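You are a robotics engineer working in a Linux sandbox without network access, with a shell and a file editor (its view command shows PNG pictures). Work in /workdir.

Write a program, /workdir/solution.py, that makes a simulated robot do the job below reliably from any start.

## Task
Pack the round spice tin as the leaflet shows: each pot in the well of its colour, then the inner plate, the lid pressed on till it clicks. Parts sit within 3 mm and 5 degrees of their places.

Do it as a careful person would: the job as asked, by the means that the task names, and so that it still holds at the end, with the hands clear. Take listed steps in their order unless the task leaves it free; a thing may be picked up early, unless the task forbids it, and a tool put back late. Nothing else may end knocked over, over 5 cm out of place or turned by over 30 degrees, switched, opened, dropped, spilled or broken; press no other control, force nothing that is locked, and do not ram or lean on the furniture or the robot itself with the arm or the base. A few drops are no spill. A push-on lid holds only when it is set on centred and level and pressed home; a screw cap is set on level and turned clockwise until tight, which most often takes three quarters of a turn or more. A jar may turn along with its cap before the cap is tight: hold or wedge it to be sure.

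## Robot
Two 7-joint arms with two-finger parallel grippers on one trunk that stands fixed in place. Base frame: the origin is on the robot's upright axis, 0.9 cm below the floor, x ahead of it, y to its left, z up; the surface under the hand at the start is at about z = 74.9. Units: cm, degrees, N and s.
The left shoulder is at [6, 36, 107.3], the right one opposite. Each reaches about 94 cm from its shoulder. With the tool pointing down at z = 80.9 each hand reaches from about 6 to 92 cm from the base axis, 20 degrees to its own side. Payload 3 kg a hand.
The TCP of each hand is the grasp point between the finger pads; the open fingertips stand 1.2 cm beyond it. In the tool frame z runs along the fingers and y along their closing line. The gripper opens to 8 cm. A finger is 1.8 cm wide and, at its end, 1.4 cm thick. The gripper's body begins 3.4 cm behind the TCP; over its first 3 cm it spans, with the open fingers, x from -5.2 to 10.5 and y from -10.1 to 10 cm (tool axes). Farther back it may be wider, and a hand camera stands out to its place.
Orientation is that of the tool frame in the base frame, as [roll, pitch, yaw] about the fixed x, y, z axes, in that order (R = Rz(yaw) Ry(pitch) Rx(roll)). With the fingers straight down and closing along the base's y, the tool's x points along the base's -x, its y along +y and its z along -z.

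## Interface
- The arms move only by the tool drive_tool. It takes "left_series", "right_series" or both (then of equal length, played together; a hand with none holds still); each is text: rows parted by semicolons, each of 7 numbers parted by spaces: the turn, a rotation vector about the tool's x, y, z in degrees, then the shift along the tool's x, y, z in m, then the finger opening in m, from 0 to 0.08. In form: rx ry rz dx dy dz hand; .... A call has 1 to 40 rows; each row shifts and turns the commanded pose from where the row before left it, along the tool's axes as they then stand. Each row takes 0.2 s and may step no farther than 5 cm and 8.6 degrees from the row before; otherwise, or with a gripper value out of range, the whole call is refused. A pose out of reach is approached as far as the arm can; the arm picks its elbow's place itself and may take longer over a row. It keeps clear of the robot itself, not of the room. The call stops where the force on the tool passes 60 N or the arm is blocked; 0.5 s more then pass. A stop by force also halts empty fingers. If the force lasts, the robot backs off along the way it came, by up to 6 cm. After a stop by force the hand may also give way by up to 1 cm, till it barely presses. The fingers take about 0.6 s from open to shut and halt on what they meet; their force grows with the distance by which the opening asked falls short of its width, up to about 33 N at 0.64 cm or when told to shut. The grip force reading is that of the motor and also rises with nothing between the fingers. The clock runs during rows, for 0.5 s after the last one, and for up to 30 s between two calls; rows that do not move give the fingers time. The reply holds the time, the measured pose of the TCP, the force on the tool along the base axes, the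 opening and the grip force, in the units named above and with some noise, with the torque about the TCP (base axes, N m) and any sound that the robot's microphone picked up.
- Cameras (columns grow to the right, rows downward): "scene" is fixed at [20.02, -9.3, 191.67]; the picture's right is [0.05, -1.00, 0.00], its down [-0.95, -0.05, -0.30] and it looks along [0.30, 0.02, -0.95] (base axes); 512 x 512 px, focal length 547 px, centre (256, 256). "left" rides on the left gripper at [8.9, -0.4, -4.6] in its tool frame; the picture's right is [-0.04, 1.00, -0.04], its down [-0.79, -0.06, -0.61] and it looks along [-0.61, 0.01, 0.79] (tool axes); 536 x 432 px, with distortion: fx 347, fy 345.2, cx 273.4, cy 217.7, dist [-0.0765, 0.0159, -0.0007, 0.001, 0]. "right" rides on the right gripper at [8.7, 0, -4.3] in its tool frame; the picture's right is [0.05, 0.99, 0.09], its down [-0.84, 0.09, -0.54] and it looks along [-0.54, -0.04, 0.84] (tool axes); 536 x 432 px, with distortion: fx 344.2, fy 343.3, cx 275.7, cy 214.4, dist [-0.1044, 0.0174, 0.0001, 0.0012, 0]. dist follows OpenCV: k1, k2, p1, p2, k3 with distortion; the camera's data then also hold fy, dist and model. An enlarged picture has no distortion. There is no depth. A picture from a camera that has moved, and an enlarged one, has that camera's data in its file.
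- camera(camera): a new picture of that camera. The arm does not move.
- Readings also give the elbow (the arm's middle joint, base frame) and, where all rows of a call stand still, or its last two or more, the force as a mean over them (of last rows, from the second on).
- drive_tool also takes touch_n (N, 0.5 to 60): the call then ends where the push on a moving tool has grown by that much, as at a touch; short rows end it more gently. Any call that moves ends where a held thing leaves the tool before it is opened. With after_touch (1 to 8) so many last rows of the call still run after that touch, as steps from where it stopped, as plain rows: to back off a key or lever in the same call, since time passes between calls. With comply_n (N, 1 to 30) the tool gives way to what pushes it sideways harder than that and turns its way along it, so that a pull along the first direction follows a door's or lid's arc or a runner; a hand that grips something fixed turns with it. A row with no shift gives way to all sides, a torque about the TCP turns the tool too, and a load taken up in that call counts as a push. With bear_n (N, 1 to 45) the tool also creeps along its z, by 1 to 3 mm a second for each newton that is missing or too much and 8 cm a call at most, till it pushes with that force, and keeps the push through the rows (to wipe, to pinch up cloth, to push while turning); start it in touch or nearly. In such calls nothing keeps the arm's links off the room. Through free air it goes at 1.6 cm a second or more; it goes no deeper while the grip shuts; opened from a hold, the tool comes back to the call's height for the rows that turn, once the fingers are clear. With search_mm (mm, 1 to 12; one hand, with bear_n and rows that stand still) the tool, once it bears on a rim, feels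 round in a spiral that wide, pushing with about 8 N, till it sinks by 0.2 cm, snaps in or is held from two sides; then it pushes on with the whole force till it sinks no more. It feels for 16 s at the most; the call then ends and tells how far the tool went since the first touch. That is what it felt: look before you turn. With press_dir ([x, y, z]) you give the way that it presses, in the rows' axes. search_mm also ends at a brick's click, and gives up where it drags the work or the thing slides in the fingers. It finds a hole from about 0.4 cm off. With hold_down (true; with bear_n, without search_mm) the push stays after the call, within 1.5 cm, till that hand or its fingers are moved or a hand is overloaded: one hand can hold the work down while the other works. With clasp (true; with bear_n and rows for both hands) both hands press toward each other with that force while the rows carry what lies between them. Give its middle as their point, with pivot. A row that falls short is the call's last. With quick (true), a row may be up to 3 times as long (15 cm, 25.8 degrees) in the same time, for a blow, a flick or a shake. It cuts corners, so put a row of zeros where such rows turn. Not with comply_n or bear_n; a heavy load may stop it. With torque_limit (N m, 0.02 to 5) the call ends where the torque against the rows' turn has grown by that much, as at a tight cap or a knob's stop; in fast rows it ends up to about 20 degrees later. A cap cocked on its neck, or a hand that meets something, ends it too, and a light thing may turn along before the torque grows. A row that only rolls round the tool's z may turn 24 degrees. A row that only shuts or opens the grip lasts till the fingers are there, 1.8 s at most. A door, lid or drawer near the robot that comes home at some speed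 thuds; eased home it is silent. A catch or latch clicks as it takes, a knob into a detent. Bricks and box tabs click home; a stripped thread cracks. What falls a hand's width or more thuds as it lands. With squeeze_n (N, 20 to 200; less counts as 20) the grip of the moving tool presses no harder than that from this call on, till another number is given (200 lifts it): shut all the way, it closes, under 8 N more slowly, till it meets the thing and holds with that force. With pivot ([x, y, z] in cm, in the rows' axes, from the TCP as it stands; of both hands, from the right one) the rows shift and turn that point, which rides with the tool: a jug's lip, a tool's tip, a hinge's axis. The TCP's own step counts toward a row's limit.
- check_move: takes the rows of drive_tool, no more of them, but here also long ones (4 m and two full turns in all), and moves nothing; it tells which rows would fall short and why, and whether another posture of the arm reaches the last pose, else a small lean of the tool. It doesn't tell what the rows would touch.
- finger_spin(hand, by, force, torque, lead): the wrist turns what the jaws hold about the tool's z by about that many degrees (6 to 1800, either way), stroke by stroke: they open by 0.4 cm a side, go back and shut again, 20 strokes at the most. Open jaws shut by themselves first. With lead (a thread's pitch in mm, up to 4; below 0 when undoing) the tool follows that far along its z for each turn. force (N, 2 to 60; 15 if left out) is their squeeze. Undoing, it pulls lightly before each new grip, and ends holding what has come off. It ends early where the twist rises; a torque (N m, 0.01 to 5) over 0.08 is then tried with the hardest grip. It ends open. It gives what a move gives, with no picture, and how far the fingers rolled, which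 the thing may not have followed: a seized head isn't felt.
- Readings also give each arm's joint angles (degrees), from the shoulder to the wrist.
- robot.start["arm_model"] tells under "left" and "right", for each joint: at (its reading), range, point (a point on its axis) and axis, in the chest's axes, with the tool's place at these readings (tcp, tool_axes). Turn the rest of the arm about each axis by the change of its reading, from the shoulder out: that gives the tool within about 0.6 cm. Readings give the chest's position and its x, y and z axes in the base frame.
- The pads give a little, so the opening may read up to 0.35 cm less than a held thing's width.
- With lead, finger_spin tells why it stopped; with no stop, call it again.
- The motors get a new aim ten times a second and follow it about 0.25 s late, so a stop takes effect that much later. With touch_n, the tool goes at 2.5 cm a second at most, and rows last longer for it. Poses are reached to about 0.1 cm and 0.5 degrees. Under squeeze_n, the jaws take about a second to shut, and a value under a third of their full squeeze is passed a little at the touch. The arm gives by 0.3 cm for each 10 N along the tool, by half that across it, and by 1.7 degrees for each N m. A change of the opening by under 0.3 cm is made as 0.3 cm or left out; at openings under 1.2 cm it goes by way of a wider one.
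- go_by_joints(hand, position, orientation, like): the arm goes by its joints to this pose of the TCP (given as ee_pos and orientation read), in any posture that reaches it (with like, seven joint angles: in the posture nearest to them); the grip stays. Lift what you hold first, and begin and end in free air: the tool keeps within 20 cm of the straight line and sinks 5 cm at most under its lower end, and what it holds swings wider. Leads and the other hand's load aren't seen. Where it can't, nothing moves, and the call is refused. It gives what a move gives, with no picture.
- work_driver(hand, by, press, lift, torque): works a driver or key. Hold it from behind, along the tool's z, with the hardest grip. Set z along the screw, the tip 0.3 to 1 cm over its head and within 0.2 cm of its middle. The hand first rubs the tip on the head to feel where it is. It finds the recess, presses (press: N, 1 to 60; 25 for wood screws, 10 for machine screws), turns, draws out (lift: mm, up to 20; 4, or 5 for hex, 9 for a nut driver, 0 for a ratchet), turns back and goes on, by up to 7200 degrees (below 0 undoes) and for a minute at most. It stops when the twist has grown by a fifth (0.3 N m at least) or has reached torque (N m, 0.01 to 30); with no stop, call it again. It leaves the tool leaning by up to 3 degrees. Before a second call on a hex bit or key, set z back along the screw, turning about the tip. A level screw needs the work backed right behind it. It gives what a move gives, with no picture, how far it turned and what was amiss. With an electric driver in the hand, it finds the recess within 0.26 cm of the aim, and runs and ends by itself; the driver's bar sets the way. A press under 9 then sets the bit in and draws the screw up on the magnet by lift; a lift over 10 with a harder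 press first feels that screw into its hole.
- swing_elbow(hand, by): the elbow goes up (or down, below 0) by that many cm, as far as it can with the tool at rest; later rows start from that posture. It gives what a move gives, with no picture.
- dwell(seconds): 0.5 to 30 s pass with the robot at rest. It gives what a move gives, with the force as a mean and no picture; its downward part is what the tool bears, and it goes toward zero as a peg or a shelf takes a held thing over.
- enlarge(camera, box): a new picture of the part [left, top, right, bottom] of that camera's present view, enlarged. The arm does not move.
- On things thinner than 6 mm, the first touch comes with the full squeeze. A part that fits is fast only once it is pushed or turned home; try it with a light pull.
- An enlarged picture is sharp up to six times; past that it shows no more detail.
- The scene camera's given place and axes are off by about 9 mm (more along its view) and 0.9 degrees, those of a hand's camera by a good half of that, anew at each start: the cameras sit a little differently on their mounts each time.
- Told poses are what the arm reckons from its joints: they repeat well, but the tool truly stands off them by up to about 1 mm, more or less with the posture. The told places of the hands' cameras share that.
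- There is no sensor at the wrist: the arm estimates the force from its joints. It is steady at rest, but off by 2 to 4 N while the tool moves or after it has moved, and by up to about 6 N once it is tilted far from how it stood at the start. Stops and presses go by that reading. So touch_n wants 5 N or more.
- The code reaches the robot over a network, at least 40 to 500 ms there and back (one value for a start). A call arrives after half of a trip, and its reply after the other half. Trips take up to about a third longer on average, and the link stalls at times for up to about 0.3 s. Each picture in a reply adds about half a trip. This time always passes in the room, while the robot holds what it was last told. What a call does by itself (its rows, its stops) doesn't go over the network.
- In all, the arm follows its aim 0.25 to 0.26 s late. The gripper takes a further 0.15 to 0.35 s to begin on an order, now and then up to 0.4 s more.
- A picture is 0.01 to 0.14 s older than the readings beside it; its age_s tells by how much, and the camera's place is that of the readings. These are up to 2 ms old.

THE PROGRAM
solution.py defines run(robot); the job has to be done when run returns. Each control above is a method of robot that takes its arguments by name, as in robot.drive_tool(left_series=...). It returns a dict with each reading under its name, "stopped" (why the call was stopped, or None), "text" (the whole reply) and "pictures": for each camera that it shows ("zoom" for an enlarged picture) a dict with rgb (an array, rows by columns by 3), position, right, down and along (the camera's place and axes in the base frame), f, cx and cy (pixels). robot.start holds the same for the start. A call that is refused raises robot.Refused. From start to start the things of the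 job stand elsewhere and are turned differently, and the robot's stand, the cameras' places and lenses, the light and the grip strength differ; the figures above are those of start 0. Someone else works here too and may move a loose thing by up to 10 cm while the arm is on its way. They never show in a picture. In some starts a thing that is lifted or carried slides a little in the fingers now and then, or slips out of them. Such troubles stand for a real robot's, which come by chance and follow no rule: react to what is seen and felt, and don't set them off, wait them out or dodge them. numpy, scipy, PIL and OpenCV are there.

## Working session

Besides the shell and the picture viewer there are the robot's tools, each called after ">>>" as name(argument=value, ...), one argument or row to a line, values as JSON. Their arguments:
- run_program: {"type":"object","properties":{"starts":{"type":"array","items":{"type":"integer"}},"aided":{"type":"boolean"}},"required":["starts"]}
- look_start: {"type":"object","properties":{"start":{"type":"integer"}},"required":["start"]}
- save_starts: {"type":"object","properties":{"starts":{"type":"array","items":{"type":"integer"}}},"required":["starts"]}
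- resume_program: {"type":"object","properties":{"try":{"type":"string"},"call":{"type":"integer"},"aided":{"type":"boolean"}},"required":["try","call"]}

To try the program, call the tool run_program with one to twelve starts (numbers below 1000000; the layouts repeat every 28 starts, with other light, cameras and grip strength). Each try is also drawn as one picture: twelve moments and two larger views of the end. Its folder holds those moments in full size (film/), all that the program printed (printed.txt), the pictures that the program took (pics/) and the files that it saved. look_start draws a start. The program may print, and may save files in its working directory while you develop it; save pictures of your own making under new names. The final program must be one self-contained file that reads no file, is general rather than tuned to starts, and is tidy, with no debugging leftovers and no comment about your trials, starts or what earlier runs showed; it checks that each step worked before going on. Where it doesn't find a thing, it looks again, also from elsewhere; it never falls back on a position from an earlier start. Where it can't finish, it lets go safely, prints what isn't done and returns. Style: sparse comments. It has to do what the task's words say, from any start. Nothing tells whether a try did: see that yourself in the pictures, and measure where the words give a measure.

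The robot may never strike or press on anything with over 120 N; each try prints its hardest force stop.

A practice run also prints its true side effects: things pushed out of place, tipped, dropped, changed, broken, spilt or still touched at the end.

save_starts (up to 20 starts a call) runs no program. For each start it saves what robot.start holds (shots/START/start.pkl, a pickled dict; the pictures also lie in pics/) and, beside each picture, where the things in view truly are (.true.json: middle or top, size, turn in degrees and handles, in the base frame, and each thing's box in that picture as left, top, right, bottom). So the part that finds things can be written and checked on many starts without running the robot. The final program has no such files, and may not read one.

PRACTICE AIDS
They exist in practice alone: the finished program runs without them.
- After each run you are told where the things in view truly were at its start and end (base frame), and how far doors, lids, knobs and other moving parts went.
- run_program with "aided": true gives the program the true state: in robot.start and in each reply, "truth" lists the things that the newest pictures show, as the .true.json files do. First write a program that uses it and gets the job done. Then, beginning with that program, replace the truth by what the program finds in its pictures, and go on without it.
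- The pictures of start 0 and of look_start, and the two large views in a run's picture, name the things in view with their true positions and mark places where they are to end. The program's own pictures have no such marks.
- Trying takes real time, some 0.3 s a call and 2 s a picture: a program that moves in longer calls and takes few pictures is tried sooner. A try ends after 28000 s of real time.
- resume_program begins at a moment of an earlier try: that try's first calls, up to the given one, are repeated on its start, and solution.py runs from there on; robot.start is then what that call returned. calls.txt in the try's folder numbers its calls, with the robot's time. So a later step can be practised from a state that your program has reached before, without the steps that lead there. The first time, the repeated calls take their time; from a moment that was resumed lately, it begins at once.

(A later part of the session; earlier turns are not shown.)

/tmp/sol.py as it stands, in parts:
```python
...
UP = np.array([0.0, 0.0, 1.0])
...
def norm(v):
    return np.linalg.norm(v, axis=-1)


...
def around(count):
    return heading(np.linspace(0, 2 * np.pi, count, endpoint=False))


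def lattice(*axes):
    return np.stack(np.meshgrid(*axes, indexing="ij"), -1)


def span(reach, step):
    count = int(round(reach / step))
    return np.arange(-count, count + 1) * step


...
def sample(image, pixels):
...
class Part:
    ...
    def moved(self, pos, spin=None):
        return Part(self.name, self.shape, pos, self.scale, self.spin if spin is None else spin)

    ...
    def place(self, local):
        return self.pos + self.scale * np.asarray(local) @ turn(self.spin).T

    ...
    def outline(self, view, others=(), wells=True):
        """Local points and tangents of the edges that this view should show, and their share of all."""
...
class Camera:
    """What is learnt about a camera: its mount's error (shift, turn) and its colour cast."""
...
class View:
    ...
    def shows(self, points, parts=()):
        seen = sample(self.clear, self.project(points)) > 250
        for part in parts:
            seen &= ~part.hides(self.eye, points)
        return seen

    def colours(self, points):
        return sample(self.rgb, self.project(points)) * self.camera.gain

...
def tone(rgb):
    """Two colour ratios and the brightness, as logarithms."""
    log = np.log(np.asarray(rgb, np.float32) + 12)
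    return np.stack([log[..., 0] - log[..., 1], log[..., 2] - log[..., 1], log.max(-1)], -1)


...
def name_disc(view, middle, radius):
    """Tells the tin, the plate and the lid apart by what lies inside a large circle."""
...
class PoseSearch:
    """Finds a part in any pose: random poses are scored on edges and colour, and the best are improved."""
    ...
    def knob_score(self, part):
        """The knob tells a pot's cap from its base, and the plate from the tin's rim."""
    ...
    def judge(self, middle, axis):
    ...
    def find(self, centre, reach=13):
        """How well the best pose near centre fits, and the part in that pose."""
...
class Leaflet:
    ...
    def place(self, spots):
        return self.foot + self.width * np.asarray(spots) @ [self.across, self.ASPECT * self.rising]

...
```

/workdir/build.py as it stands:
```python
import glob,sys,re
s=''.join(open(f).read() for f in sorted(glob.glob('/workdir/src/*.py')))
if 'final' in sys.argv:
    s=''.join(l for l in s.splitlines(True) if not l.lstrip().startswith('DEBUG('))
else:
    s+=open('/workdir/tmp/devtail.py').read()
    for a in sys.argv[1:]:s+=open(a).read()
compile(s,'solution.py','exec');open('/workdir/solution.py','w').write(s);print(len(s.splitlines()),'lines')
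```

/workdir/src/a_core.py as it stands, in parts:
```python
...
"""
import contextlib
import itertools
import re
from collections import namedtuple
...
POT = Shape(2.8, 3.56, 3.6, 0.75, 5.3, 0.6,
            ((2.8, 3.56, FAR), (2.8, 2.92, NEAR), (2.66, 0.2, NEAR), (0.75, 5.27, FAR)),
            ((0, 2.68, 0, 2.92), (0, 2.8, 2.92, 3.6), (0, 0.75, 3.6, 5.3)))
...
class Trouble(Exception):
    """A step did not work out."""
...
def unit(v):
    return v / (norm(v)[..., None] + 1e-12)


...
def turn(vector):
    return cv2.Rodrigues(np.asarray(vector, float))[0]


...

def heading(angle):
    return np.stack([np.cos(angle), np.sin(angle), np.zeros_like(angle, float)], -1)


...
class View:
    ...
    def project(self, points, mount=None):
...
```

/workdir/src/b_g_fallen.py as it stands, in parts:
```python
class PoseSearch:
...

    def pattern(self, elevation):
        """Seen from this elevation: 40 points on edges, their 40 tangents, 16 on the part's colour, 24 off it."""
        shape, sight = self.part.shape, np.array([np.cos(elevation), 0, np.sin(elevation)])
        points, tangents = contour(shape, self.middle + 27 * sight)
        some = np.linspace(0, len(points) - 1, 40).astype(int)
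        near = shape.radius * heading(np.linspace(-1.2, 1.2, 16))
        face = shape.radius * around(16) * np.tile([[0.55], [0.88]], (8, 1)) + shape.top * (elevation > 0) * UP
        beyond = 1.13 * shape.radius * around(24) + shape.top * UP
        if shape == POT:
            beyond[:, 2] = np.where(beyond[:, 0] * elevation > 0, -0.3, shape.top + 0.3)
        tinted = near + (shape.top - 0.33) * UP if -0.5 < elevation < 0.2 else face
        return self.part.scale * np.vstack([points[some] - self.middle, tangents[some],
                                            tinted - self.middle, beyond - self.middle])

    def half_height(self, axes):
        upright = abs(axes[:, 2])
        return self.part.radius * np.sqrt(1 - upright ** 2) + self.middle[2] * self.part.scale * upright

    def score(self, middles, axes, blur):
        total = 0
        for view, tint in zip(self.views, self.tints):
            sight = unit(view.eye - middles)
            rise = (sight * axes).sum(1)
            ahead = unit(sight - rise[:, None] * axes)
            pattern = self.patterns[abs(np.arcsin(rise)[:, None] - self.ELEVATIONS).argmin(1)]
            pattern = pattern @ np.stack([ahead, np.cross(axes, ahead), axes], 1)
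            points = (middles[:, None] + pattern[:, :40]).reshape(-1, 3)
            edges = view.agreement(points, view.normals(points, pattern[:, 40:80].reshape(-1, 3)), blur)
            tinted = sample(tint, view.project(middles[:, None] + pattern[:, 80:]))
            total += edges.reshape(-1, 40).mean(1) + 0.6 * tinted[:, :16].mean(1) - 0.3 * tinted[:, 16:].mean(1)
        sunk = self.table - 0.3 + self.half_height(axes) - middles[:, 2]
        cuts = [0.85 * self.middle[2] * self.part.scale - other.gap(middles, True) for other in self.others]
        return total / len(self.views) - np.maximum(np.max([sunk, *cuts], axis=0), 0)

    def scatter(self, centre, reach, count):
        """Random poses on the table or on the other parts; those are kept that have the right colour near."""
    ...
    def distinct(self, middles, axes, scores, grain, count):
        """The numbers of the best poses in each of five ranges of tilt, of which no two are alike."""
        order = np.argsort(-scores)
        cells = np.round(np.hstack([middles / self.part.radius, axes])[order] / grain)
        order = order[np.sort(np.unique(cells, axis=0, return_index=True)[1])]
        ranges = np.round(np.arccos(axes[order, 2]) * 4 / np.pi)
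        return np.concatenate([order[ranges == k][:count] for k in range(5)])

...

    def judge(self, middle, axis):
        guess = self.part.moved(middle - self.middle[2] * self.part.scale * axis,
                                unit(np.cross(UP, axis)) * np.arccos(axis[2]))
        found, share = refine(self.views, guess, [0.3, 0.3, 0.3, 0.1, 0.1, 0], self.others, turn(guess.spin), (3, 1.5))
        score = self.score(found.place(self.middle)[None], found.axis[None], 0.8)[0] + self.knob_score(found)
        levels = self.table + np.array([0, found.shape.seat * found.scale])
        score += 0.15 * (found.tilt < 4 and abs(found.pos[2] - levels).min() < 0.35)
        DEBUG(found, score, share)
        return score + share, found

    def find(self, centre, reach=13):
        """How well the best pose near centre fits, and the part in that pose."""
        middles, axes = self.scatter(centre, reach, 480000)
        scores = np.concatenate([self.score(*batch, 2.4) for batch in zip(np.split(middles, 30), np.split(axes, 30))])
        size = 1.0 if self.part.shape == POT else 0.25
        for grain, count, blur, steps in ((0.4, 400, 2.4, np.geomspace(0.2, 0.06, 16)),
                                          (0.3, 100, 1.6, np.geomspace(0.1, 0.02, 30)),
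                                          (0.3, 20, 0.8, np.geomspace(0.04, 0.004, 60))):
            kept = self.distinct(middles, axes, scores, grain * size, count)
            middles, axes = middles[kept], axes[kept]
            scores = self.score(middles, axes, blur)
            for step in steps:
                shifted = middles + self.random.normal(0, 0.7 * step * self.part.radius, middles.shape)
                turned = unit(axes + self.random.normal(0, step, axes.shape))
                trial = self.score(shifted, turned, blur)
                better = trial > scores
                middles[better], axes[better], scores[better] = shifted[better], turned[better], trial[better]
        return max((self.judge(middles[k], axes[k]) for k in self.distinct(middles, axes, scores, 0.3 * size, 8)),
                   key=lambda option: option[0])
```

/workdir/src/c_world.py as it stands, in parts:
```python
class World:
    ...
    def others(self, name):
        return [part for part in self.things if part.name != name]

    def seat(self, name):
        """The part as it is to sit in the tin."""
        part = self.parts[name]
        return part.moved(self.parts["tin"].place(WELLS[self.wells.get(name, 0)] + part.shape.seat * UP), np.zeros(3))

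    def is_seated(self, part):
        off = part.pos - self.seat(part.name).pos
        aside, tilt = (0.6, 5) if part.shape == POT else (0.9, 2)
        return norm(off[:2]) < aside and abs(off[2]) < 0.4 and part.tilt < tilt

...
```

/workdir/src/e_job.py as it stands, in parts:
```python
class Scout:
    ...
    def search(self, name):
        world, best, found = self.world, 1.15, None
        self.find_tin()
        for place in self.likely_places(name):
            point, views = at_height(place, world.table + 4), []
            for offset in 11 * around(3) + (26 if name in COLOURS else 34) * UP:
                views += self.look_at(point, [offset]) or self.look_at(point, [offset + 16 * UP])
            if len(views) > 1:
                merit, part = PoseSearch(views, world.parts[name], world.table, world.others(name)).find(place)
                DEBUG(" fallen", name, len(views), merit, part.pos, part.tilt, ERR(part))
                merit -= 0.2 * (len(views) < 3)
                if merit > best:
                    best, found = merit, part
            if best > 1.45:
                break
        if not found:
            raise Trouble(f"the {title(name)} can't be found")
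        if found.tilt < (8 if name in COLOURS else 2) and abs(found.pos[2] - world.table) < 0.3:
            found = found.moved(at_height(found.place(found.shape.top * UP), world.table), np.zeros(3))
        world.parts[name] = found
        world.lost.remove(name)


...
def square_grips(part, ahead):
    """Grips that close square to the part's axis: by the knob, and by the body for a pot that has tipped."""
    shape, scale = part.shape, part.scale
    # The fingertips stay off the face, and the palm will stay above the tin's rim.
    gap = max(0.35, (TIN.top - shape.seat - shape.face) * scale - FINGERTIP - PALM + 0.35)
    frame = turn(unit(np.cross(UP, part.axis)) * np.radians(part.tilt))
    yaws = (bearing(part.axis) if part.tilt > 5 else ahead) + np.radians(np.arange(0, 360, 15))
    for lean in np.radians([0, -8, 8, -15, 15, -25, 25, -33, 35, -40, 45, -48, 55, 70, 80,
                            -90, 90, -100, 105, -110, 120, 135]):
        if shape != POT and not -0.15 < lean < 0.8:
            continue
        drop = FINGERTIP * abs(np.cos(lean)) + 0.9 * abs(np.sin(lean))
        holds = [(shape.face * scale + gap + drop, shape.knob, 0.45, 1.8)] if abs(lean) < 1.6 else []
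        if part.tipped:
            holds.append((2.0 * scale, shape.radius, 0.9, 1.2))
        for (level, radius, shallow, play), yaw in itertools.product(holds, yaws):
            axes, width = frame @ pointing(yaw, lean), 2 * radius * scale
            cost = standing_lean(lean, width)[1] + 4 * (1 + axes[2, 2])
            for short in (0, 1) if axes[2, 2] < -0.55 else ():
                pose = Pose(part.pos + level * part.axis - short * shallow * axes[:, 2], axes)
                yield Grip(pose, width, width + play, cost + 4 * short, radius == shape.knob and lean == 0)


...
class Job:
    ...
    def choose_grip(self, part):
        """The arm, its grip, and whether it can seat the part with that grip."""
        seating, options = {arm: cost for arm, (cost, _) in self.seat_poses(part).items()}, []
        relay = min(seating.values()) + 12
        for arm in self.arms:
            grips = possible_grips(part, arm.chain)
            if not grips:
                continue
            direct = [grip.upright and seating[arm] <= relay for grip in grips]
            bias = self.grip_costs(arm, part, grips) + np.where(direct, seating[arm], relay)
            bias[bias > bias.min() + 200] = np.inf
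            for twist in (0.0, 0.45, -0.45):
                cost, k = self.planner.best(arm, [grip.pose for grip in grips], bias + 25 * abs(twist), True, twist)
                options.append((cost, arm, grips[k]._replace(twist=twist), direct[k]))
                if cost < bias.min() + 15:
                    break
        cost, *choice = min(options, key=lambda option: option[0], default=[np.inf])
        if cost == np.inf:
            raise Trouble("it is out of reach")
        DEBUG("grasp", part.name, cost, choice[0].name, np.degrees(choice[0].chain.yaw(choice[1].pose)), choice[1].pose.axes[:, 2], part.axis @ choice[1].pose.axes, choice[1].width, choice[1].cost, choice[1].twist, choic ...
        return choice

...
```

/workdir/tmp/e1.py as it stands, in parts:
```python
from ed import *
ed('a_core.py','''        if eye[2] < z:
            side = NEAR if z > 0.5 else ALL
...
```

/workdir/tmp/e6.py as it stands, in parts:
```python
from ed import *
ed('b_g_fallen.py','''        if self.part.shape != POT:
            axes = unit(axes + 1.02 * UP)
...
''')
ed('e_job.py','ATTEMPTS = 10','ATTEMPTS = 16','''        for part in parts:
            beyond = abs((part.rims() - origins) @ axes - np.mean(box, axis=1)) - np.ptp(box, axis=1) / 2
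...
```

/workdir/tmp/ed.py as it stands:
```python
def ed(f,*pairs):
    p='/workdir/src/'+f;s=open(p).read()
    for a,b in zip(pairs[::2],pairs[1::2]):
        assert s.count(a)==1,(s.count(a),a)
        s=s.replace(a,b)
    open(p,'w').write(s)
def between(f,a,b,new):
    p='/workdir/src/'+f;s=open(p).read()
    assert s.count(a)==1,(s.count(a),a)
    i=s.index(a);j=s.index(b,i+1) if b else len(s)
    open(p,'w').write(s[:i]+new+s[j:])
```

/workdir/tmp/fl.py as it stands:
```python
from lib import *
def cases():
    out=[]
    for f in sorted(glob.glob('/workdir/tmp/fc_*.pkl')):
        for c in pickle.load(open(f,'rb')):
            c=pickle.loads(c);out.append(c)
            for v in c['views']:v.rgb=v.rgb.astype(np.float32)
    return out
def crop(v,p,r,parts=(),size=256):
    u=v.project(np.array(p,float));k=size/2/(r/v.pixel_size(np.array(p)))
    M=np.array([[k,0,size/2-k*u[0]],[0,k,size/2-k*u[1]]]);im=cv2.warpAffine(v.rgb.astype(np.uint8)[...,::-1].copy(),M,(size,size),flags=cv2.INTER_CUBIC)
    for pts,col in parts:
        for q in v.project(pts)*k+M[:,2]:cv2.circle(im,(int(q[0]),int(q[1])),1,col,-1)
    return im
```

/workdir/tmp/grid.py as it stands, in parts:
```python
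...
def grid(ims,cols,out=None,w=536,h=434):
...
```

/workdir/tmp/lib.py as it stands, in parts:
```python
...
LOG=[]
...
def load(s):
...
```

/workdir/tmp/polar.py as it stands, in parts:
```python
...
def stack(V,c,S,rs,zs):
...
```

```bash
cd /workdir/tmp; for n in plate lid; do grep -h " placed $n" ../runs/01[2345]*/log.txt | awk '{printf "%s/%s/%s ",$4,$7,$8}'| tr -d ']'; echo; done; cat > f5.py <<'E'
from fl import *
C=cases();c=C[50];S=PoseSearch(c['views'],c['part'],c['table'],c['others']);tin=[o for o in c['others'] if o.name=='tin'][0]
p=c['part'].moved(tin.place(6.2*UP),np.zeros(3));print(p.place(1.05*UP),c['truth']['centre'])
LOG.clear();m,q=S.judge(p.place(S.middle),UP*(1-1e-9));print(m,q.pos-p.pos,q.tilt,LOG[-1][1:],S.knob_score(q))
LOG.clear();m,r=S.find(c['centre'])
for h in sorted(LOG,key=lambda h:-sum(h[1:]))[:8]:print(h[0].pos-p.pos,round(h[0].tilt,1),np.array(h[1:]),round(S.knob_score(h[0]),2))
grid([crop(v,c['truth']['centre'],11,[(x.place(x.outline(v,c['others'])[0]),col) for x,col in ((q,(0,255,0)),(r,(255,0,255)))],512) for v in c['views']],3,'g.png',512,512)
E
python3 f5.py
```

```text
0.97/0.16/0.08 0.87/0.16/0.68 0.93/0.16/0.08 0.95/0.14/0.23 0.95/0.14/0.35 0.88/0.13/0.71 0.97/0.09/0.09 0.95/0.16/0.16 0.88/0.12/0.39 0.93/0.06/0.33 0.93/0.12/0.14 0.91/0.08/0.37 0.95/0.06/0.55 0.97/0.12/0.10 0.76/0.08/0.41 0.85/0.16/1.25 0.95/0.09/0.13 0.93/0.09/0.79 0.85/0.12/0.59 0.82/0.13/1.54 0.97/0.15/0.09 0.93/0.13/0.05 0.95/0.10/0.66 0.98/0.12/0.16 
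0.98/0.04/0.18 0.98/0.07/0.27 0.99/0.07/0.04 1.00/0.03/0.11 0.99/0.04/0.16 1.00/0.04/0.24 0.96/0.03/0.12 0.98/0.04/0.09 0.99/0.05/0.28 0.98/0.05/0.13 0.98/0.01/0.37 0.99/0.02/0.10 0.98/0.03/0.17 1.00/0.01/0.08 0.99/0.08/0.11 0.99/0.04/0.14 0.99/0.06/0.09 1.00/0.05/0.18 0.99/0.07/0.15 1.00/0.05/0.11 0.99/0.04/0.09 0.99/0.07/0.08 1.00/0.04/0.08 
[44.81 -2.91 81.45] [44.9, -2.9, 81.6]
2.439275268177197 [0.01 0.01 0.15] 0.6580425556568095 (np.float64(1.6281372536493521), np.float64(0.8111380145278451)) 0.15683670985686377
[-0.14 -0.01  1.06] 5.3 [1.38 0.67] 0.04
[-0.13  0.08  0.95] 4.6 [1.39 0.66] 0.05
[-0.13  0.01  1.09] 4.2 [1.37 0.62] 0.03
[-0.15  0.14  0.86] 4.1 [1.35 0.63] 0.02
[-0.13 -0.02  0.95] 6.6 [1.36 0.62] 0.05
[-0.01  0.07  1.78] 1.5 [1.26 0.7 ] -0.07
[0.17 0.05 1.81] 1.5 [1.27 0.66] -0.07
[-0.05  0.07  1.8 ] 1.7 [1.25 0.67] -0.08
```

View /workdir/tmp/g.png

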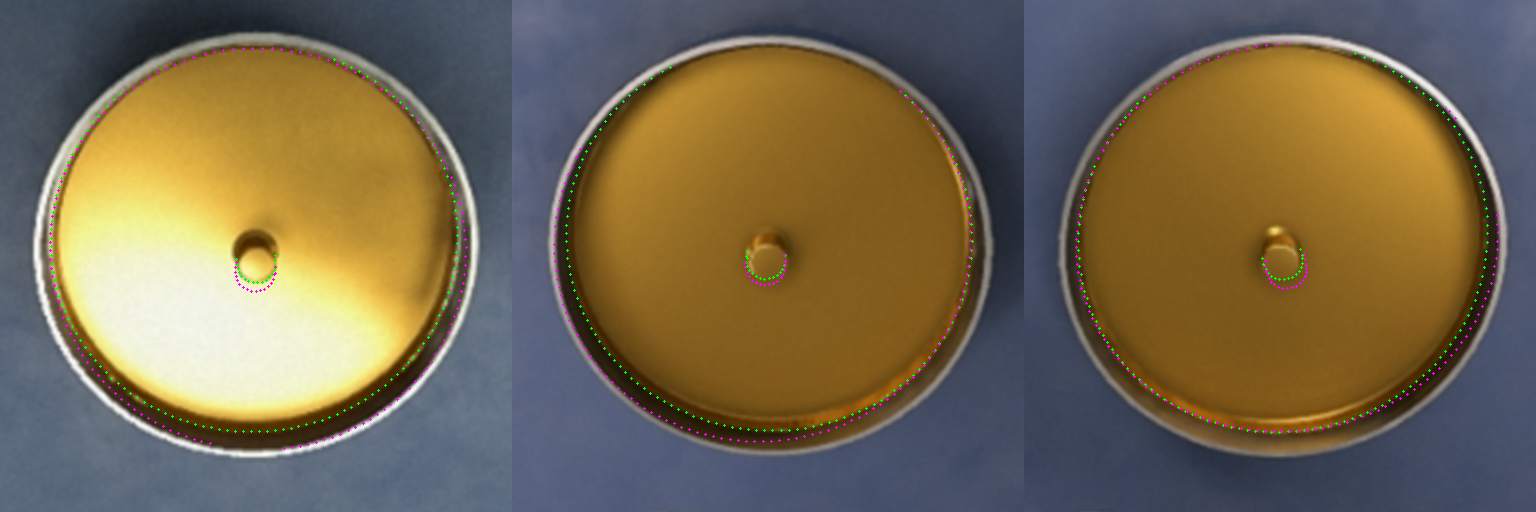

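```bash
cd /workdir/tmp; cat > e7.py <<'E'
from ed import *
between('b_g_fallen.py','    def find(self',None,'''    def find(self, centre, hunch):
        """How well the best pose near centre fits, and the part in that pose; hunch is one more pose to try."""
        batches = [self.scatter(centre, 13, 16000) for _ in range(70)]
        scores = np.concatenate([self.score(*batch, 2.4) for batch in batches])
        middles, axes = np.hstack(batches)
        grain = 0.3 if self.part.shape == POT else 0.08
        for count, blur, steps in ((1000, 2.4, np.geomspace(0.2, 0.06, 22)), (250, 1.6, np.geomspace(0.1, 0.02, 30)),
                                   (40, 0.8, np.geomspace(0.05, 0.004, 70))):
            kept = self.distinct(middles, axes, scores, grain, count)
            middles, axes = middles[kept], axes[kept]
            scores = self.score(middles, axes, blur)
            for step in steps:
                shifted = middles + self.random.normal(0, 0.7 * step * self.part.radius, middles.shape)
                turned = unit(axes + self.random.normal(0, step, axes.shape))
                trial = self.score(shifted, turned, blur)
                better = trial > scores
                middles[better], axes[better], scores[better] = shifted[better], turned[better], trial[better]
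        kept = self.distinct(middles, axes, scores, grain, 10)
        guesses = [self.part.moved(middle - self.middle[2] * self.part.scale * axis, tilting(axis))
                   for middle, axis in zip(middles[kept], axes[kept])]
        return max(map(self.judge, guesses + [hunch]), key=lambda option: option[0])
''')
ed('b_g_fallen.py','''    def judge(self, middle, axis):
        guess = self.part.moved(middle - self.middle[2] * self.part.scale * axis,
                                unit(np.cross(UP, axis)) * np.arccos(axis[2]))
''','''    def judge(self, guess):
''','''        upright = abs(axes[:, 2])
''','''        upright = abs(axes[:, 2]).clip(0, 1)
''')
ed('a_core.py','''def heading(angle):''','''def tilting(axis):
    """The shortest turn from upright to this axis, as a vector."""
    return unit(np.cross(UP, axis)) * np.arccos(np.clip(axis[2], -1, 1))


def heading(angle):''')
ed('e_job.py','''turn(unit(np.cross(UP, part.axis)) * np.radians(part.tilt))''','turn(tilting(part.axis))',
'''                merit, part = PoseSearch(views, world.parts[name], world.table, world.others(name)).find(place)
''','''                search = PoseSearch(views, world.parts[name], world.table, world.others(name))
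                merit, part = search.find(place, world.seat(name))
''')
ed('c_world.py','else (0.9, 2)','else (0.9, 2.5)')
E
python3 e7.py; sed -i "s/\.find(c\['centre'\])/.find(c['centre'],c['part'].moved([o for o in c['others'] if o.name=='tin'][0].place(WELLS[c['wells'].get(c['part'].name,0)]+c['part'].shape.seat*UP),np.zeros(3)))/" f2.py; python3 f2.py 20 60 50 56 37 38 15 21 16 14
```

```text
20 red    140 ok good [0.85 0.79] bad [0.79 0.5 ] t155 d1.0 12s
60 black   90 XX good [0 0] bad [0.74 0.41] t167 d6.3 13s
50 plate    0 ok good [1.63 0.81] bad [1.39 0.65] t5 d0.8 10s
56 green  140 ok good [1.14 0.65] bad [0.98 0.45] t157 d1.0 12s
37 red    150 ok good [1.36 0.88] bad [1.08 0.44] t165 d0.9 12s
38 green   90 ok good [1.03 0.66] bad [0.78 0.47] t37 d0.9 12s
15 pink   114 ok good [0.96 0.8 ] bad [0.84 0.58] t170 d0.6 13s
21 green   90 ok good [1.18 0.77] bad [0.9 0.5] t2 d0.5 13s
16 pink   140 ok good [0.97 0.85] bad [0.78 0.46] t170 d0.7 12s
14 brown  140 ok good [1.21 0.88] bad [0.98 0.5 ] t43 d1.4 12s
9 of 10 good [0.   1.65 1.69 1.75 1.79 1.81 1.95 2.08] bad [1.25 1.29 1.4  1.42 1.43 1.48 1.51 2.04]
```

```bash
cd /workdir/tmp; cat > f6.py <<'E'
from fl import *
C=cases();c=C[60];S=PoseSearch(c['views'],c['part'],c['table'],c['others']);d=S.distinct;ax=heading(3.35);m0=np.array(c['truth']['centre'])-.8*ax
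def dd(m,a,s,g,n):
    k=d(m,a,s,g,n);near=(norm(m-m0)<1)&(a@ax>.93);kk=k[abs(a[k,2])<.38]
    print(n,near.sum(),near[k].sum(),s[near].max(initial=-9).round(2),'class',s[kk[[0,len(kk)//2,-1]]],m[kk[0]]-m0,a[kk[0]]);return k
S.distinct=dd;S.find(c['centre'],c['part']);print(c['centre']-m0)
E
python3 f6.py
```

```text
1000 64 6 0.51 class [0.68 0.48 0.45] [-2.01  5.73 -0.44] [ 1.   -0.02  0.  ]
250 4 0 0.57 class [0.74 0.6  0.57] [-1.82  5.71 -0.45] [ 0.99  0.11 -0.12]
40 0 0 -9.0 class [0.73 0.66 0.64] [-1.79  5.76 -0.58] [ 0.99  0.1  -0.12]
10 0 0 -9.0 class [0.69 0.67 0.65] [1.44 0.54 3.83] [-0.87  0.31  0.38]
[1.81 0.96 0.56]
```

```bash
cd /workdir/tmp; cp ../src/b_g_fallen.py fallen.bak; cat > e8.py <<'E'
from ed import *
ed('a_core.py','import contextlib\n','import contextlib\nimport copy\n')
ed('b_g_fallen.py','''    def pattern(self, elevation):''','''    def unexplained(self, view):
        """The view without the edges of the other parts."""
        rest = copy.copy(view)
        rest.clear, rest.fields = view.clear.copy(), {}
        for other in self.others:
            local, tangents, _ = other.outline(view, self.others)
            strokes = view.project(other.place(np.stack([local - 0.25 * tangents, local + 0.25 * tangents], 1)))
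            cv2.polylines(rest.clear, list(strokes.round().astype(np.int32)), False, 0, 7)
        return rest

    def pattern(self, elevation):''','''    def score(self, middles, axes, blur):
        total = 0
        for view, tint in zip(self.views, self.tints):''','''    def score(self, views, middles, axes, blur):
        total = 0
        for view, tint in zip(views, self.tints):''','self.score(found.place','self.score(self.views, found.place',
'''        batches = [''','''        views = [self.unexplained(view) for view in self.views]
        batches = [''','self.score(*batch','self.score(views, *batch','self.score(middles, axes, blur)','self.score(views, middles, axes, blur)','self.score(shifted','self.score(views, shifted')
E
python3 e8.py; python3 f6.py; timeout 560 python3 f2.py
```

```text
1000 64 3 0.42 class [0.59 0.43 0.41] [1.41 4.26 0.13] [-0.91 -0.4   0.1 ]
250 3 1 0.52 class [0.63 0.53 0.5 ] [ 0.78 -0.03  1.53] [-0.98 -0.    0.18]
40 1 0 0.53 class [0.63 0.58 0.57] [ 1.15 -0.23  3.41] [-0.91  0.39  0.12]
10 0 0 -9.0 class [0.62 0.6  0.59] [0.83 0.01 1.41] [-1.    0.01  0.09]
[1.81 0.96 0.56]
20 red    140 XX good [0 0] bad [0.79 0.52] t156 d1.0 15s
24 pink    44 ok good [1.3  0.67] bad [1.11 0.59] t139 d1.4 14s
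60 black   90 XX good [0 0] bad [0.75 0.29] t146 d5.0 13s
59 of 61 good [0.   0.   1.65 1.71 1.79 1.81 1.84 1.95] bad [1.86 1.86 1.87 1.87 1.87 1.87 1.87 1.89]
```

```bash
cd /workdir/tmp; cp fallen.bak ../src/b_g_fallen.py; sed -i '/^import copy$/d' ../src/a_core.py; cat > e9.py <<'E'
from ed import *
ed('e_job.py','''        if cost == np.inf:
            raise Trouble("it is out of reach")
''','''        if cost > 450:
            raise Trouble("no hand can get at it")
''')
E
python3 e9.py; cd ..; python3 build.py final; python3 -m pyflakes solution.py 2>&1 | head; awk 'length>120' solution.py | wc -l
```

```text
1932 lines
python3.13: No module named pyflakes
1
```

>>> run_program(
  starts=[34,35,36,37,38,39,40,41],
)

```text
start 34: the program ran to its end; ended at 1128 s after 390 calls; force stops 0; side effects: none; picture: runs/016_start34/film.png
truly, at the start (base frame, cm): round spice tin middle [62.6, 3.1, 77.8], turned -83.0 degrees; mustard pot middle [49.2, 46.8, 76.2], turned 66.0 degrees; rock salt pot middle [78.3, 13.2, 76.2], turned -27.0 degrees; chilli pot middle [88.3, -24.6, 76.2], turned -162.0 degrees; ajwain pot middle [81.2, 33.2, 76.2], turned -68.0 degrees; turmeric pot middle [61.7, 55.0, 76.2], turned -42.0 degrees; salt pot middle [64.7, -36.3, 76.2], turned -137.0 degrees; fennel pot middle [49.4, -40.2, 76.2], turned 90.0 degrees; brass inner plate middle [66.6, -20.0, 74.7], turned -95.0 degrees; spice tin lid middle [55.9, 27.1, 75.2], turned 75.0 degrees; kitchen roll middle [72.7, 45.4, 85.2], turned -121.0 degrees; pepper mill middle [83.0, -41.7, 82.7], turned 52.0 degrees
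truly, at the end (base frame, cm): round spice tin middle [62.7, 2.9, 77.8], turned -89.0 degrees; spice tin lid middle [62.7, 2.9, 82.8], turned 57.0 degrees
black pot: it slipped out of the fingers; looking again
black pot: it slipped out of the fingers; looking again
white pot: it isn't where it was; looking again
yellow pot: it slipped out of the fingers; looking again
lid: it slipped out of the fingers; looking again
The tin is packed and its lid has clicked.

start 35: the program ran to its end; ended at 591 s after 274 calls; force stops 0; side effects: none; picture: runs/016_start35/film.png
truly, at the start (base frame, cm): round spice tin middle [66.1, 2.4, 79.5], turned -104.0 degrees; fennel pot middle [93.2, -21.9, 77.7], turned -56.0 degrees; ajwain pot middle [67.9, 42.8, 77.7], turned 158.0 degrees; chilli pot middle [46.7, 42.5, 77.7], turned 28.0 degrees; salt pot middle [77.3, -38.0, 77.7], turned -155.0 degrees; mustard pot middle [74.1, -20.7, 77.7], turned 176.0 degrees; rock salt pot middle [68.0, -36.7, 77.7], turned 43.0 degrees; turmeric pot middle [73.4, 22.8, 77.7], turned -60.0 degrees; brass inner plate middle [54.0, 24.6, 76.0], turned -81.0 degrees; spice tin lid middle [57.8, -18.7, 76.6], turned 97.0 degrees; oil bottle middle [34.1, 56.0, 87.5], turned 75.0 degrees
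truly, at the end (base frame, cm): round spice tin middle [66.1, 2.4, 79.5], turned -104.0 degrees; brass inner plate middle [66.2, 2.5, 82.5], turned -98.0 degrees; spice tin lid middle [66.1, 2.4, 85.0], turned 108.0 degrees
green pot: it isn't where it was; looking again
lid: it slipped out of the fingers; looking again
The tin is packed and its lid has clicked.

start 36: the program ran to its end; ended at 440 s after 220 calls; force stops 0; side effects: none; picture: runs/016_start36/film.png
truly, at the start (base frame, cm): round spice tin middle [58.9, -3.4, 77.7], turned -77.0 degrees; rock salt pot middle [52.9, -46.5, 76.0], turned 10.0 degrees; ajwain pot middle [77.0, -7.3, 76.0], turned 112.0 degrees; chilli pot middle [65.6, -46.2, 76.0], turned 26.0 degrees; turmeric pot middle [77.8, -26.2, 76.0], turned -100.0 degrees; mustard pot middle [82.7, 34.3, 76.0], turned 118.0 degrees; fennel pot middle [60.1, 34.8, 76.0], turned -59.0 degrees; salt pot middle [69.8, 20.8, 76.0], turned 91.0 degrees; brass inner plate middle [50.2, 22.0, 74.4], turned 173.0 degrees; spice tin lid middle [57.4, -27.0, 75.0], turned 76.0 degrees; vacuum flask middle [87.1, -35.3, 86.6], turned -176.0 degrees
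truly, at the end (base frame, cm): round spice tin middle [58.9, -3.4, 77.7], turned -77.0 degrees; brass inner plate middle [58.9, -3.4, 80.6], turned 151.0 degrees; spice tin lid middle [58.9, -3.4, 83.0], turned 97.0 degrees
The tin is packed and its lid has clicked.

start 37: the program ran to its end; ended at 569 s after 271 calls; force stops 0; side effects: none; picture: runs/016_start37/film.png
truly, at the start (base frame, cm): round spice tin middle [69.7, 0.1, 78.7], turned 167.0 degrees; rock salt pot middle [48.7, -47.0, 77.1], turned -118.0 degrees; fennel pot middle [64.5, -44.1, 77.1], turned 163.0 degrees; chilli pot middle [81.2, 22.3, 77.1], turned 0.0 degrees; turmeric pot middle [79.0, 36.1, 77.1], turned -45.0 degrees; mustard pot middle [92.0, 31.7, 77.1], turned -63.0 degrees; salt pot middle [82.1, -31.2, 77.1], turned -77.0 degrees; ajwain pot middle [93.1, -41.8, 77.1], turned -61.0 degrees; brass inner plate middle [58.2, 27.3, 75.7], turned 5.0 degrees; spice tin lid middle [60.3, -24.0, 76.2], turned 118.0 degrees
truly, at the end (base frame, cm): round spice tin middle [69.6, 0.1, 78.7], turned 167.0 degrees; brass inner plate middle [69.6, 0.1, 81.4], turned -16.0 degrees; spice tin lid middle [69.6, 0.1, 83.6], turned 136.0 degrees
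The tin is packed and its lid has clicked.

start 38: the program ran to its end; ended at 549 s after 258 calls; force stops 0; side effects: none; picture: runs/016_start38/film.png
truly, at the start (base frame, cm): round spice tin middle [72.4, -12.2, 78.2], turned -33.0 degrees; ajwain pot middle [89.9, -55.8, 76.6], turned -171.0 degrees; fennel pot middle [84.2, -46.7, 76.6], turned 74.0 degrees; chilli pot middle [83.7, 12.3, 76.6], turned 23.0 degrees; mustard pot middle [73.6, 16.2, 76.6], turned 72.0 degrees; salt pot middle [79.4, -36.8, 76.6], turned -168.0 degrees; turmeric pot middle [82.4, 35.5, 76.6], turned -176.0 degrees; rock salt pot middle [63.2, -62.5, 76.6], turned -42.0 degrees; brass inner plate middle [59.6, 17.4, 75.0], turned 105.0 degrees; spice tin lid middle [63.6, -38.3, 75.6], turned 84.0 degrees
truly, at the end (base frame, cm): round spice tin middle [72.4, -12.2, 78.2], turned -33.0 degrees; brass inner plate middle [72.4, -12.2, 80.9], turned 75.0 degrees; spice tin lid middle [72.4, -12.2, 83.2], turned 116.0 degrees
The tin is packed and its lid has clicked.

start 39: the program ran to its end; ended at 747 s after 341 calls; force stops 0; side effects: none; picture: runs/016_start39/film.png
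truly, at the start (base frame, cm): round spice tin middle [60.1, 22.4, 78.6], turned -171.0 degrees; fennel pot middle [87.8, 34.7, 77.0], turned 128.0 degrees; salt pot middle [80.9, 23.3, 77.0], turned 85.0 degrees; chilli pot middle [70.4, -23.1, 77.0], turned 81.0 degrees; mustard pot middle [79.6, -3.3, 77.0], turned -88.0 degrees; ajwain pot middle [60.3, 62.6, 77.0], turned 32.0 degrees; turmeric pot middle [78.7, -22.4, 77.0], turned 147.0 degrees; rock salt pot middle [70.7, -1.1, 77.0], turned -78.0 degrees; brass inner plate middle [49.3, -8.3, 75.5], turned 78.0 degrees; spice tin lid middle [72.6, 44.0, 76.0], turned -10.0 degrees; vacuum flask middle [49.5, 46.8, 87.8], turned -84.0 degrees; pepper mill middle [70.8, -41.5, 83.5], turned -61.0 degrees
truly, at the end (base frame, cm): round spice tin middle [60.1, 22.5, 78.6], turned -174.0 degrees; spice tin lid middle [60.1, 22.5, 83.5], turned -30.0 degrees; vacuum flask middle [49.5, 46.8, 87.8], turned -84.0 degrees
green pot: it slipped out of the fingers; looking again
yellow pot: it isn't where it was; looking again
The tin is packed and its lid has clicked.

start 40: the program ran to its end; ended at 721 s after 307 calls; force stops 0; side effects: none; picture: runs/016_start40/film.png
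truly, at the start (base frame, cm): round spice tin middle [68.0, -19.2, 77.3], turned 16.0 degrees; mustard pot middle [85.0, -31.6, 75.6], turned -47.0 degrees; rock salt pot middle [37.6, 15.1, 75.6], turned -160.0 degrees; chilli pot middle [79.4, 14.3, 75.6], turned 45.0 degrees; ajwain pot middle [63.3, 23.6, 75.6], turned -64.0 degrees; turmeric pot middle [88.5, -43.9, 75.6], turned -41.0 degrees; salt pot middle [83.8, -18.7, 75.6], turned 56.0 degrees; fennel pot middle [88.9, -62.7, 75.6], turned -157.0 degrees; brass inner plate middle [58.8, 0.8, 74.1], turned 93.0 degrees; spice tin lid middle [61.4, -48.0, 74.6], turned -82.0 degrees; oil bottle middle [39.4, -56.2, 85.6], turned 37.0 degrees
truly, at the end (base frame, cm): round spice tin middle [68.0, -19.2, 77.3], turned 16.0 degrees; brass inner plate middle [68.1, -19.1, 80.1], turned 73.0 degrees; spice tin lid middle [68.0, -19.2, 82.4], turned -40.0 degrees
The tin is packed and its lid has clicked.

start 41: the program ran to its end; ended at 956 s after 396 calls; force stops 0; side effects: none; picture: runs/016_start41/film.png
truly, at the start (base frame, cm): round spice tin middle [68.6, 13.7, 78.1], turned 102.0 degrees; ajwain pot middle [56.4, 55.8, 76.3], turned 64.0 degrees; fennel pot middle [72.3, -25.4, 76.3], turned 42.0 degrees; chilli pot middle [80.8, 35.4, 76.3], turned -79.0 degrees; mustard pot middle [84.8, -19.3, 76.3], turned -174.0 degrees; salt pot middle [84.6, 41.8, 76.3], turned 17.0 degrees; turmeric pot middle [64.0, -25.9, 76.3], turned -146.0 degrees; rock salt pot middle [76.8, -5.6, 76.3], turned 157.0 degrees; brass inner plate middle [41.9, 33.1, 74.6], turned -49.0 degrees; spice tin lid middle [58.8, -7.0, 75.2], turned 88.0 degrees; kulfi mould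 middle [68.1, 40.3, 78.2], turned 16.0 degrees
truly, at the end (base frame, cm): round spice tin middle [68.6, 13.8, 78.1], turned 102.0 degrees; spice tin lid middle [68.6, 13.8, 83.7], turned 111.0 degrees
brown pot: it slipped out of the fingers; looking again
yellow pot: it slipped out of the fingers; looking again
white pot: it slipped out of the fingers; looking again
The tin is packed and its lid has clicked.
```

View /workdir/runs/016_start34/film.png

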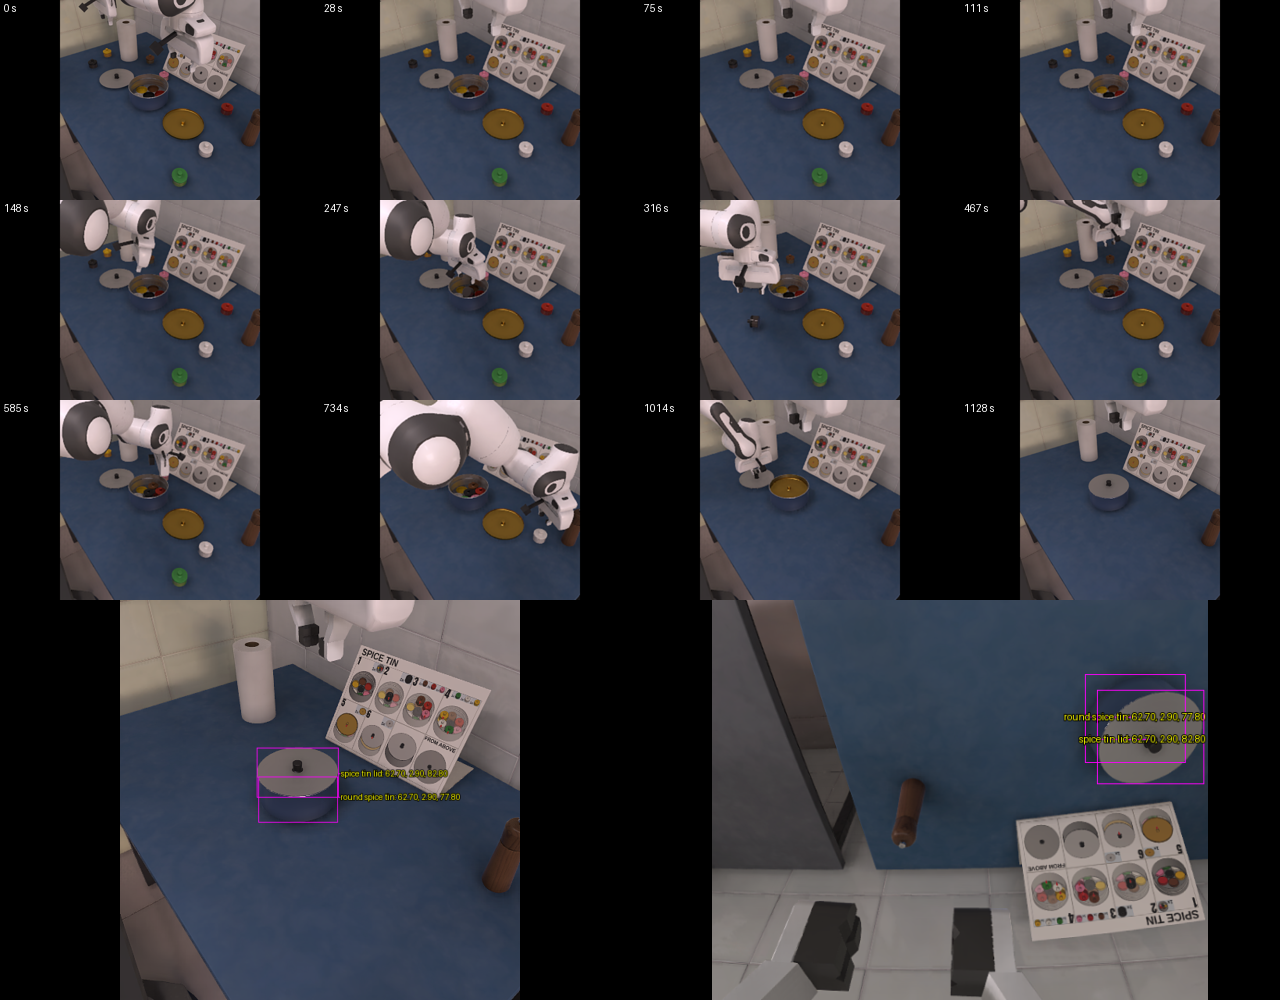

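```bash
cd /workdir; ls runs/016_start34/pics | head -5; ls runs/016_start34/pics | wc -l; ls runs/016_start34/pics | tail -3; cat runs/016_start34/pics/$(ls runs/016_start34/pics | grep json | tail -1) | head -c 500; echo; cat src/b_map.py | head -75
```

```text
000_left.json
000_left.png
000_right.json
000_right.png
000_scene.json
218
422_right.png
436_left.json
436_left.png
{"position": [69.02, -3.12, 101.65], "right": [-0.7198, -0.6938, 0.0218], "down": [-0.5975, 0.6353, 0.4892], "along": [-0.3532, 0.3391, -0.8719], "f": 308.8, "cx": 273.6, "cy": 225.7, "fy": 309.3, "dist": [-0.1041, 0.0325, -0.0024, -0.0002, 0], "model": "radial", "age_s": 0.041}


class Leaflet:
    """A leaning card. pose: x, y of the middle of its foot, heading, width, slope."""

    ASPECT, DEPTH = 0.72, 0.46
    ICONS = [(x, 0.871) for x in (0.086, 0.149, 0.211, 0.324, 0.387, 0.45)]

    def __init__(self, pose, table):
        self.pose, self.table = np.array(pose, float), table
        x, y, angle, self.width, self.slope = pose
        self.foot, self.back = np.array([x, y, table]), heading(angle)
        self.across = np.cross(self.back, UP)
        self.rising = np.cos(self.slope) * self.back + np.sin(self.slope) * UP
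        self.facing = np.cross(self.across, self.rising)

    def place(self, spots):
        return self.foot + self.width * np.asarray(spots) @ [self.across, self.ASPECT * self.rising]

    def hides(self, eye, points):
        ray = points - eye
        hit = eye + ray * ((self.foot - eye) @ self.facing / np.minimum(ray @ self.facing, -1e-6))[..., None]
        across, up = ((hit - self.foot) @ axis for axis in (self.across, self.rising))
        return (abs(across) < self.width / 2 + 1) & (up > -1) & (up < self.ASPECT * self.width + 1)

    def heights(self, points):
        across, back = ((points - self.foot) @ axis for axis in (self.across, self.back))
        under = (abs(across) < self.width / 2 + 0.5) & (back < self.DEPTH * self.width)
        return under * np.clip(back * np.tan(self.slope), 0, self.ASPECT * self.width * np.sin(self.slope))

    def fitted(self, views, others, reaches):
        run = np.linspace(0.03, 0.97, 30)
        level = [(x - 0.5, y) for y in (0, 1) for x in run]
        spots = np.array(level + [(x, y) for x in (-0.5, 0.5) for y in run])
        best = self
        for reach in reaches:
            points, traces = best.place(spots), []
            tangents = np.repeat([best.across, best.rising], len(level), axis=0)
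            for view in views:
                normals = view.normals(points, tangents)
                pixels, found = view.edges(points, normals, reach)
                found &= view.shows(points, others)
                traces.append((view, spots[found], pixels[found], normals[found]))

            def misfit(pose):
                trial = Leaflet(pose, self.table)
                return np.concatenate([((view.project(trial.place(at)) - pixels) * normals).sum(1)
                                       for view, at, pixels, normals in traces]
                                      + [(pose - self.pose) * [1, 1, 20, 1, 40]])

            best = Leaflet(least_squares(misfit, best.pose, loss="cauchy", f_scale=reach / 4,
                                         x_scale="jac", max_nfev=20).x, self.table)
        return best

    def order(self, view, wells):
        """The pots' order: the middle one, then round the ring as the icons show."""
        patch = lattice(span(0.005, 0.0025), span(0.007, 0.0035)).reshape(-1, 2)
        icons = np.median(view.colours(self.place(np.array(self.ICONS)[:, None] + patch)), axis=1)
        middle, *ring = sorted(wells, key=wells.get)
        gaps = colour_gaps(icons * np.mean([COLOURS[name] for name in ring]) / icons.mean())
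        rounds = [(ring[k:] + ring[:k])[::way] for k in range(6) for way in (1, -1)]
        costs = [np.mean([gap[list(COLOURS).index(name)] for gap, name in zip(gaps, names)]) for names in rounds]
        DEBUG(np.sort(costs)[:2])
        return [middle] + rounds[int(np.argmin(costs))], min(costs) < 0.3


def surface_masks(view):
    """Pixels that look like the table's paint, and those that look like its worn patches."""
    rgb = cv2.GaussianBlur(view.rgb, (0, 0), 1.2) * view.camera.gain.astype(np.float32)
    tones = tone(rgb)
    red, blue, light = tones.transpose(2, 0, 1)
    bluish = (blue - red > 0.15) & (blue > -0.05)
    usual = np.median(tones[bluish], axis=0) if bluish.any() else np.zeros(3)
    paint = bluish & (np.hypot(red - usual[0], blue - usual[1]) < 0.22) & (abs(light - usual[2]) < 0.55)
    worn = (abs(red - 0.09) < 0.12) & (abs(blue + 0.36) < 0.2) & (light > usual[2] + 0.1)
```

```bash
cd /workdir/tmp; cat > ver.py <<'E'
# contents before the plate, plate, lid and leaflet of unaided runs: python3 ver.py RUN:x,y ...
from fl import *
import json
rows=[]
for a in sys.argv[1:]:
    s,xy=a.split(':');c=np.array(list(map(float,xy.split(','))));S=.97;V=[]
    for f in sorted(glob.glob(f'/workdir/runs/{s}/pics/*t.json')):
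        d=json.load(open(f));d['rgb']=cv2.imread(f[:-4]+'png')[...,::-1];V.append(View(d,Camera()))
    top=c+4.2*UP;kinds={}
    for v in V:
        if v.shows(top+8.5*around(16)).all() and norm(v.eye-top)<36 and unit(v.eye-top)[2]>.8:
            k=name_disc(v,top-1.5*UP,9.3)
            if k:kinds.setdefault(k,[]).append(v)
    rows.append([crop(kinds[k][-1],top-dz*UP,r,size=300) if k in kinds else np.zeros((300,300,3),np.uint8) for k,dz,r in (('tin',3,12),)])
grid(sum(rows,[]),4,'g.png',300,300)
E
python3 ver.py 016_start34:62.7,2.9,77.8 016_start35:66.1,2.4,79.5 016_start36:58.9,-3.4,77.7 016_start37:69.6,0.1,78.7 016_start38:72.4,-12.2,78.2 016_start39:60.1,22.5,78.6 016_start40:68,-19.2,77.3 016_start41:68.6,13.8,78.1
```

```text
(no output)
```

View /workdir/tmp/g.png

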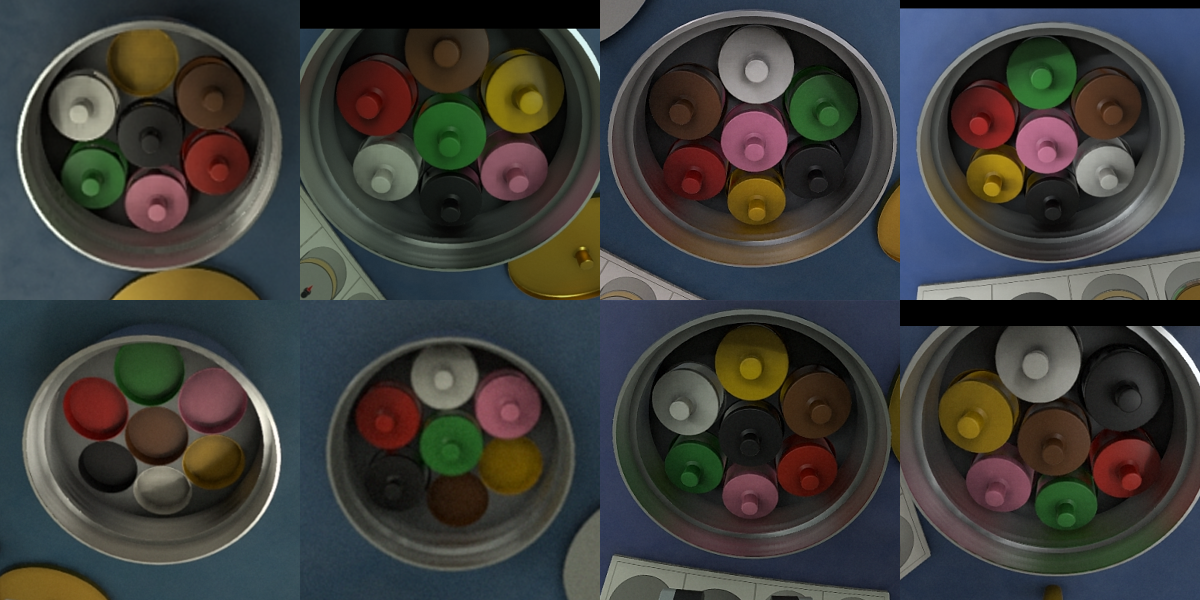

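```bash
cd /workdir/tmp; cat > ver.py <<'E'
# empty wells | last view before the plate | leaflet icons, of unaided runs: python3 ver.py RUN:x,y,z ...
from fl import *
import json
ims=[]
for a in sys.argv[1:]:
    s,xy=a.split(':');c=np.array(list(map(float,xy.split(','))));V=[]
    for f in sorted(glob.glob(f'/workdir/runs/{s}/pics/*t.json')):
        d=json.load(open(f));d['rgb']=cv2.imread(f[:-4]+'png')[...,::-1];V.append(View(d,Camera()))
    top=c+4.2*UP;good=[]
    for v in V:
        if v.shows(c+6.5*around(16)).all() and norm(v.eye-top)<36 and unit(v.eye-top)[2]>.8:
            k=name_disc(v,c+1.5*UP,9.3);t=tone(v.colours(c+6*around(60)))
            if (t[:,0]<-.3).mean()>.04 and (t[:,0]>.7).mean()>.04:good.append(v)
    g=lattice(-span(10,.1),-span(10,.1),[0.])[:,:,0]
    for v,z in ((good[0],-2.4),(good[-1],-.2)):
        im=(255*(sample(v.rgb,v.project(c+z*UP+g))/255)**.8).astype(np.uint8)[...,::-1].copy();cv2.putText(im,s[9:],(2,14),0,.5,(255,255,255),1);ims.append(im)
grid(ims,8,'g.png',201,201)
E
python3 ver.py 016_start34:62.7,2.9,77.8 016_start35:66.1,2.4,79.5 016_start36:58.9,-3.4,77.7 016_start37:69.6,0.1,78.7 016_start38:72.4,-12.2,78.2 016_start39:60.1,22.5,78.6 016_start40:68,-19.2,77.3 016_start41:68.6,13.8,78.1
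```

```text
Traceback (most recent call last):
  File "/workdir/tmp/ver.py", line 15, in <module>
    for v,z in ((good[0],-2.4),(good[-1],-.2)):
                 ~~~~^^^
IndexError: list index out of range
```

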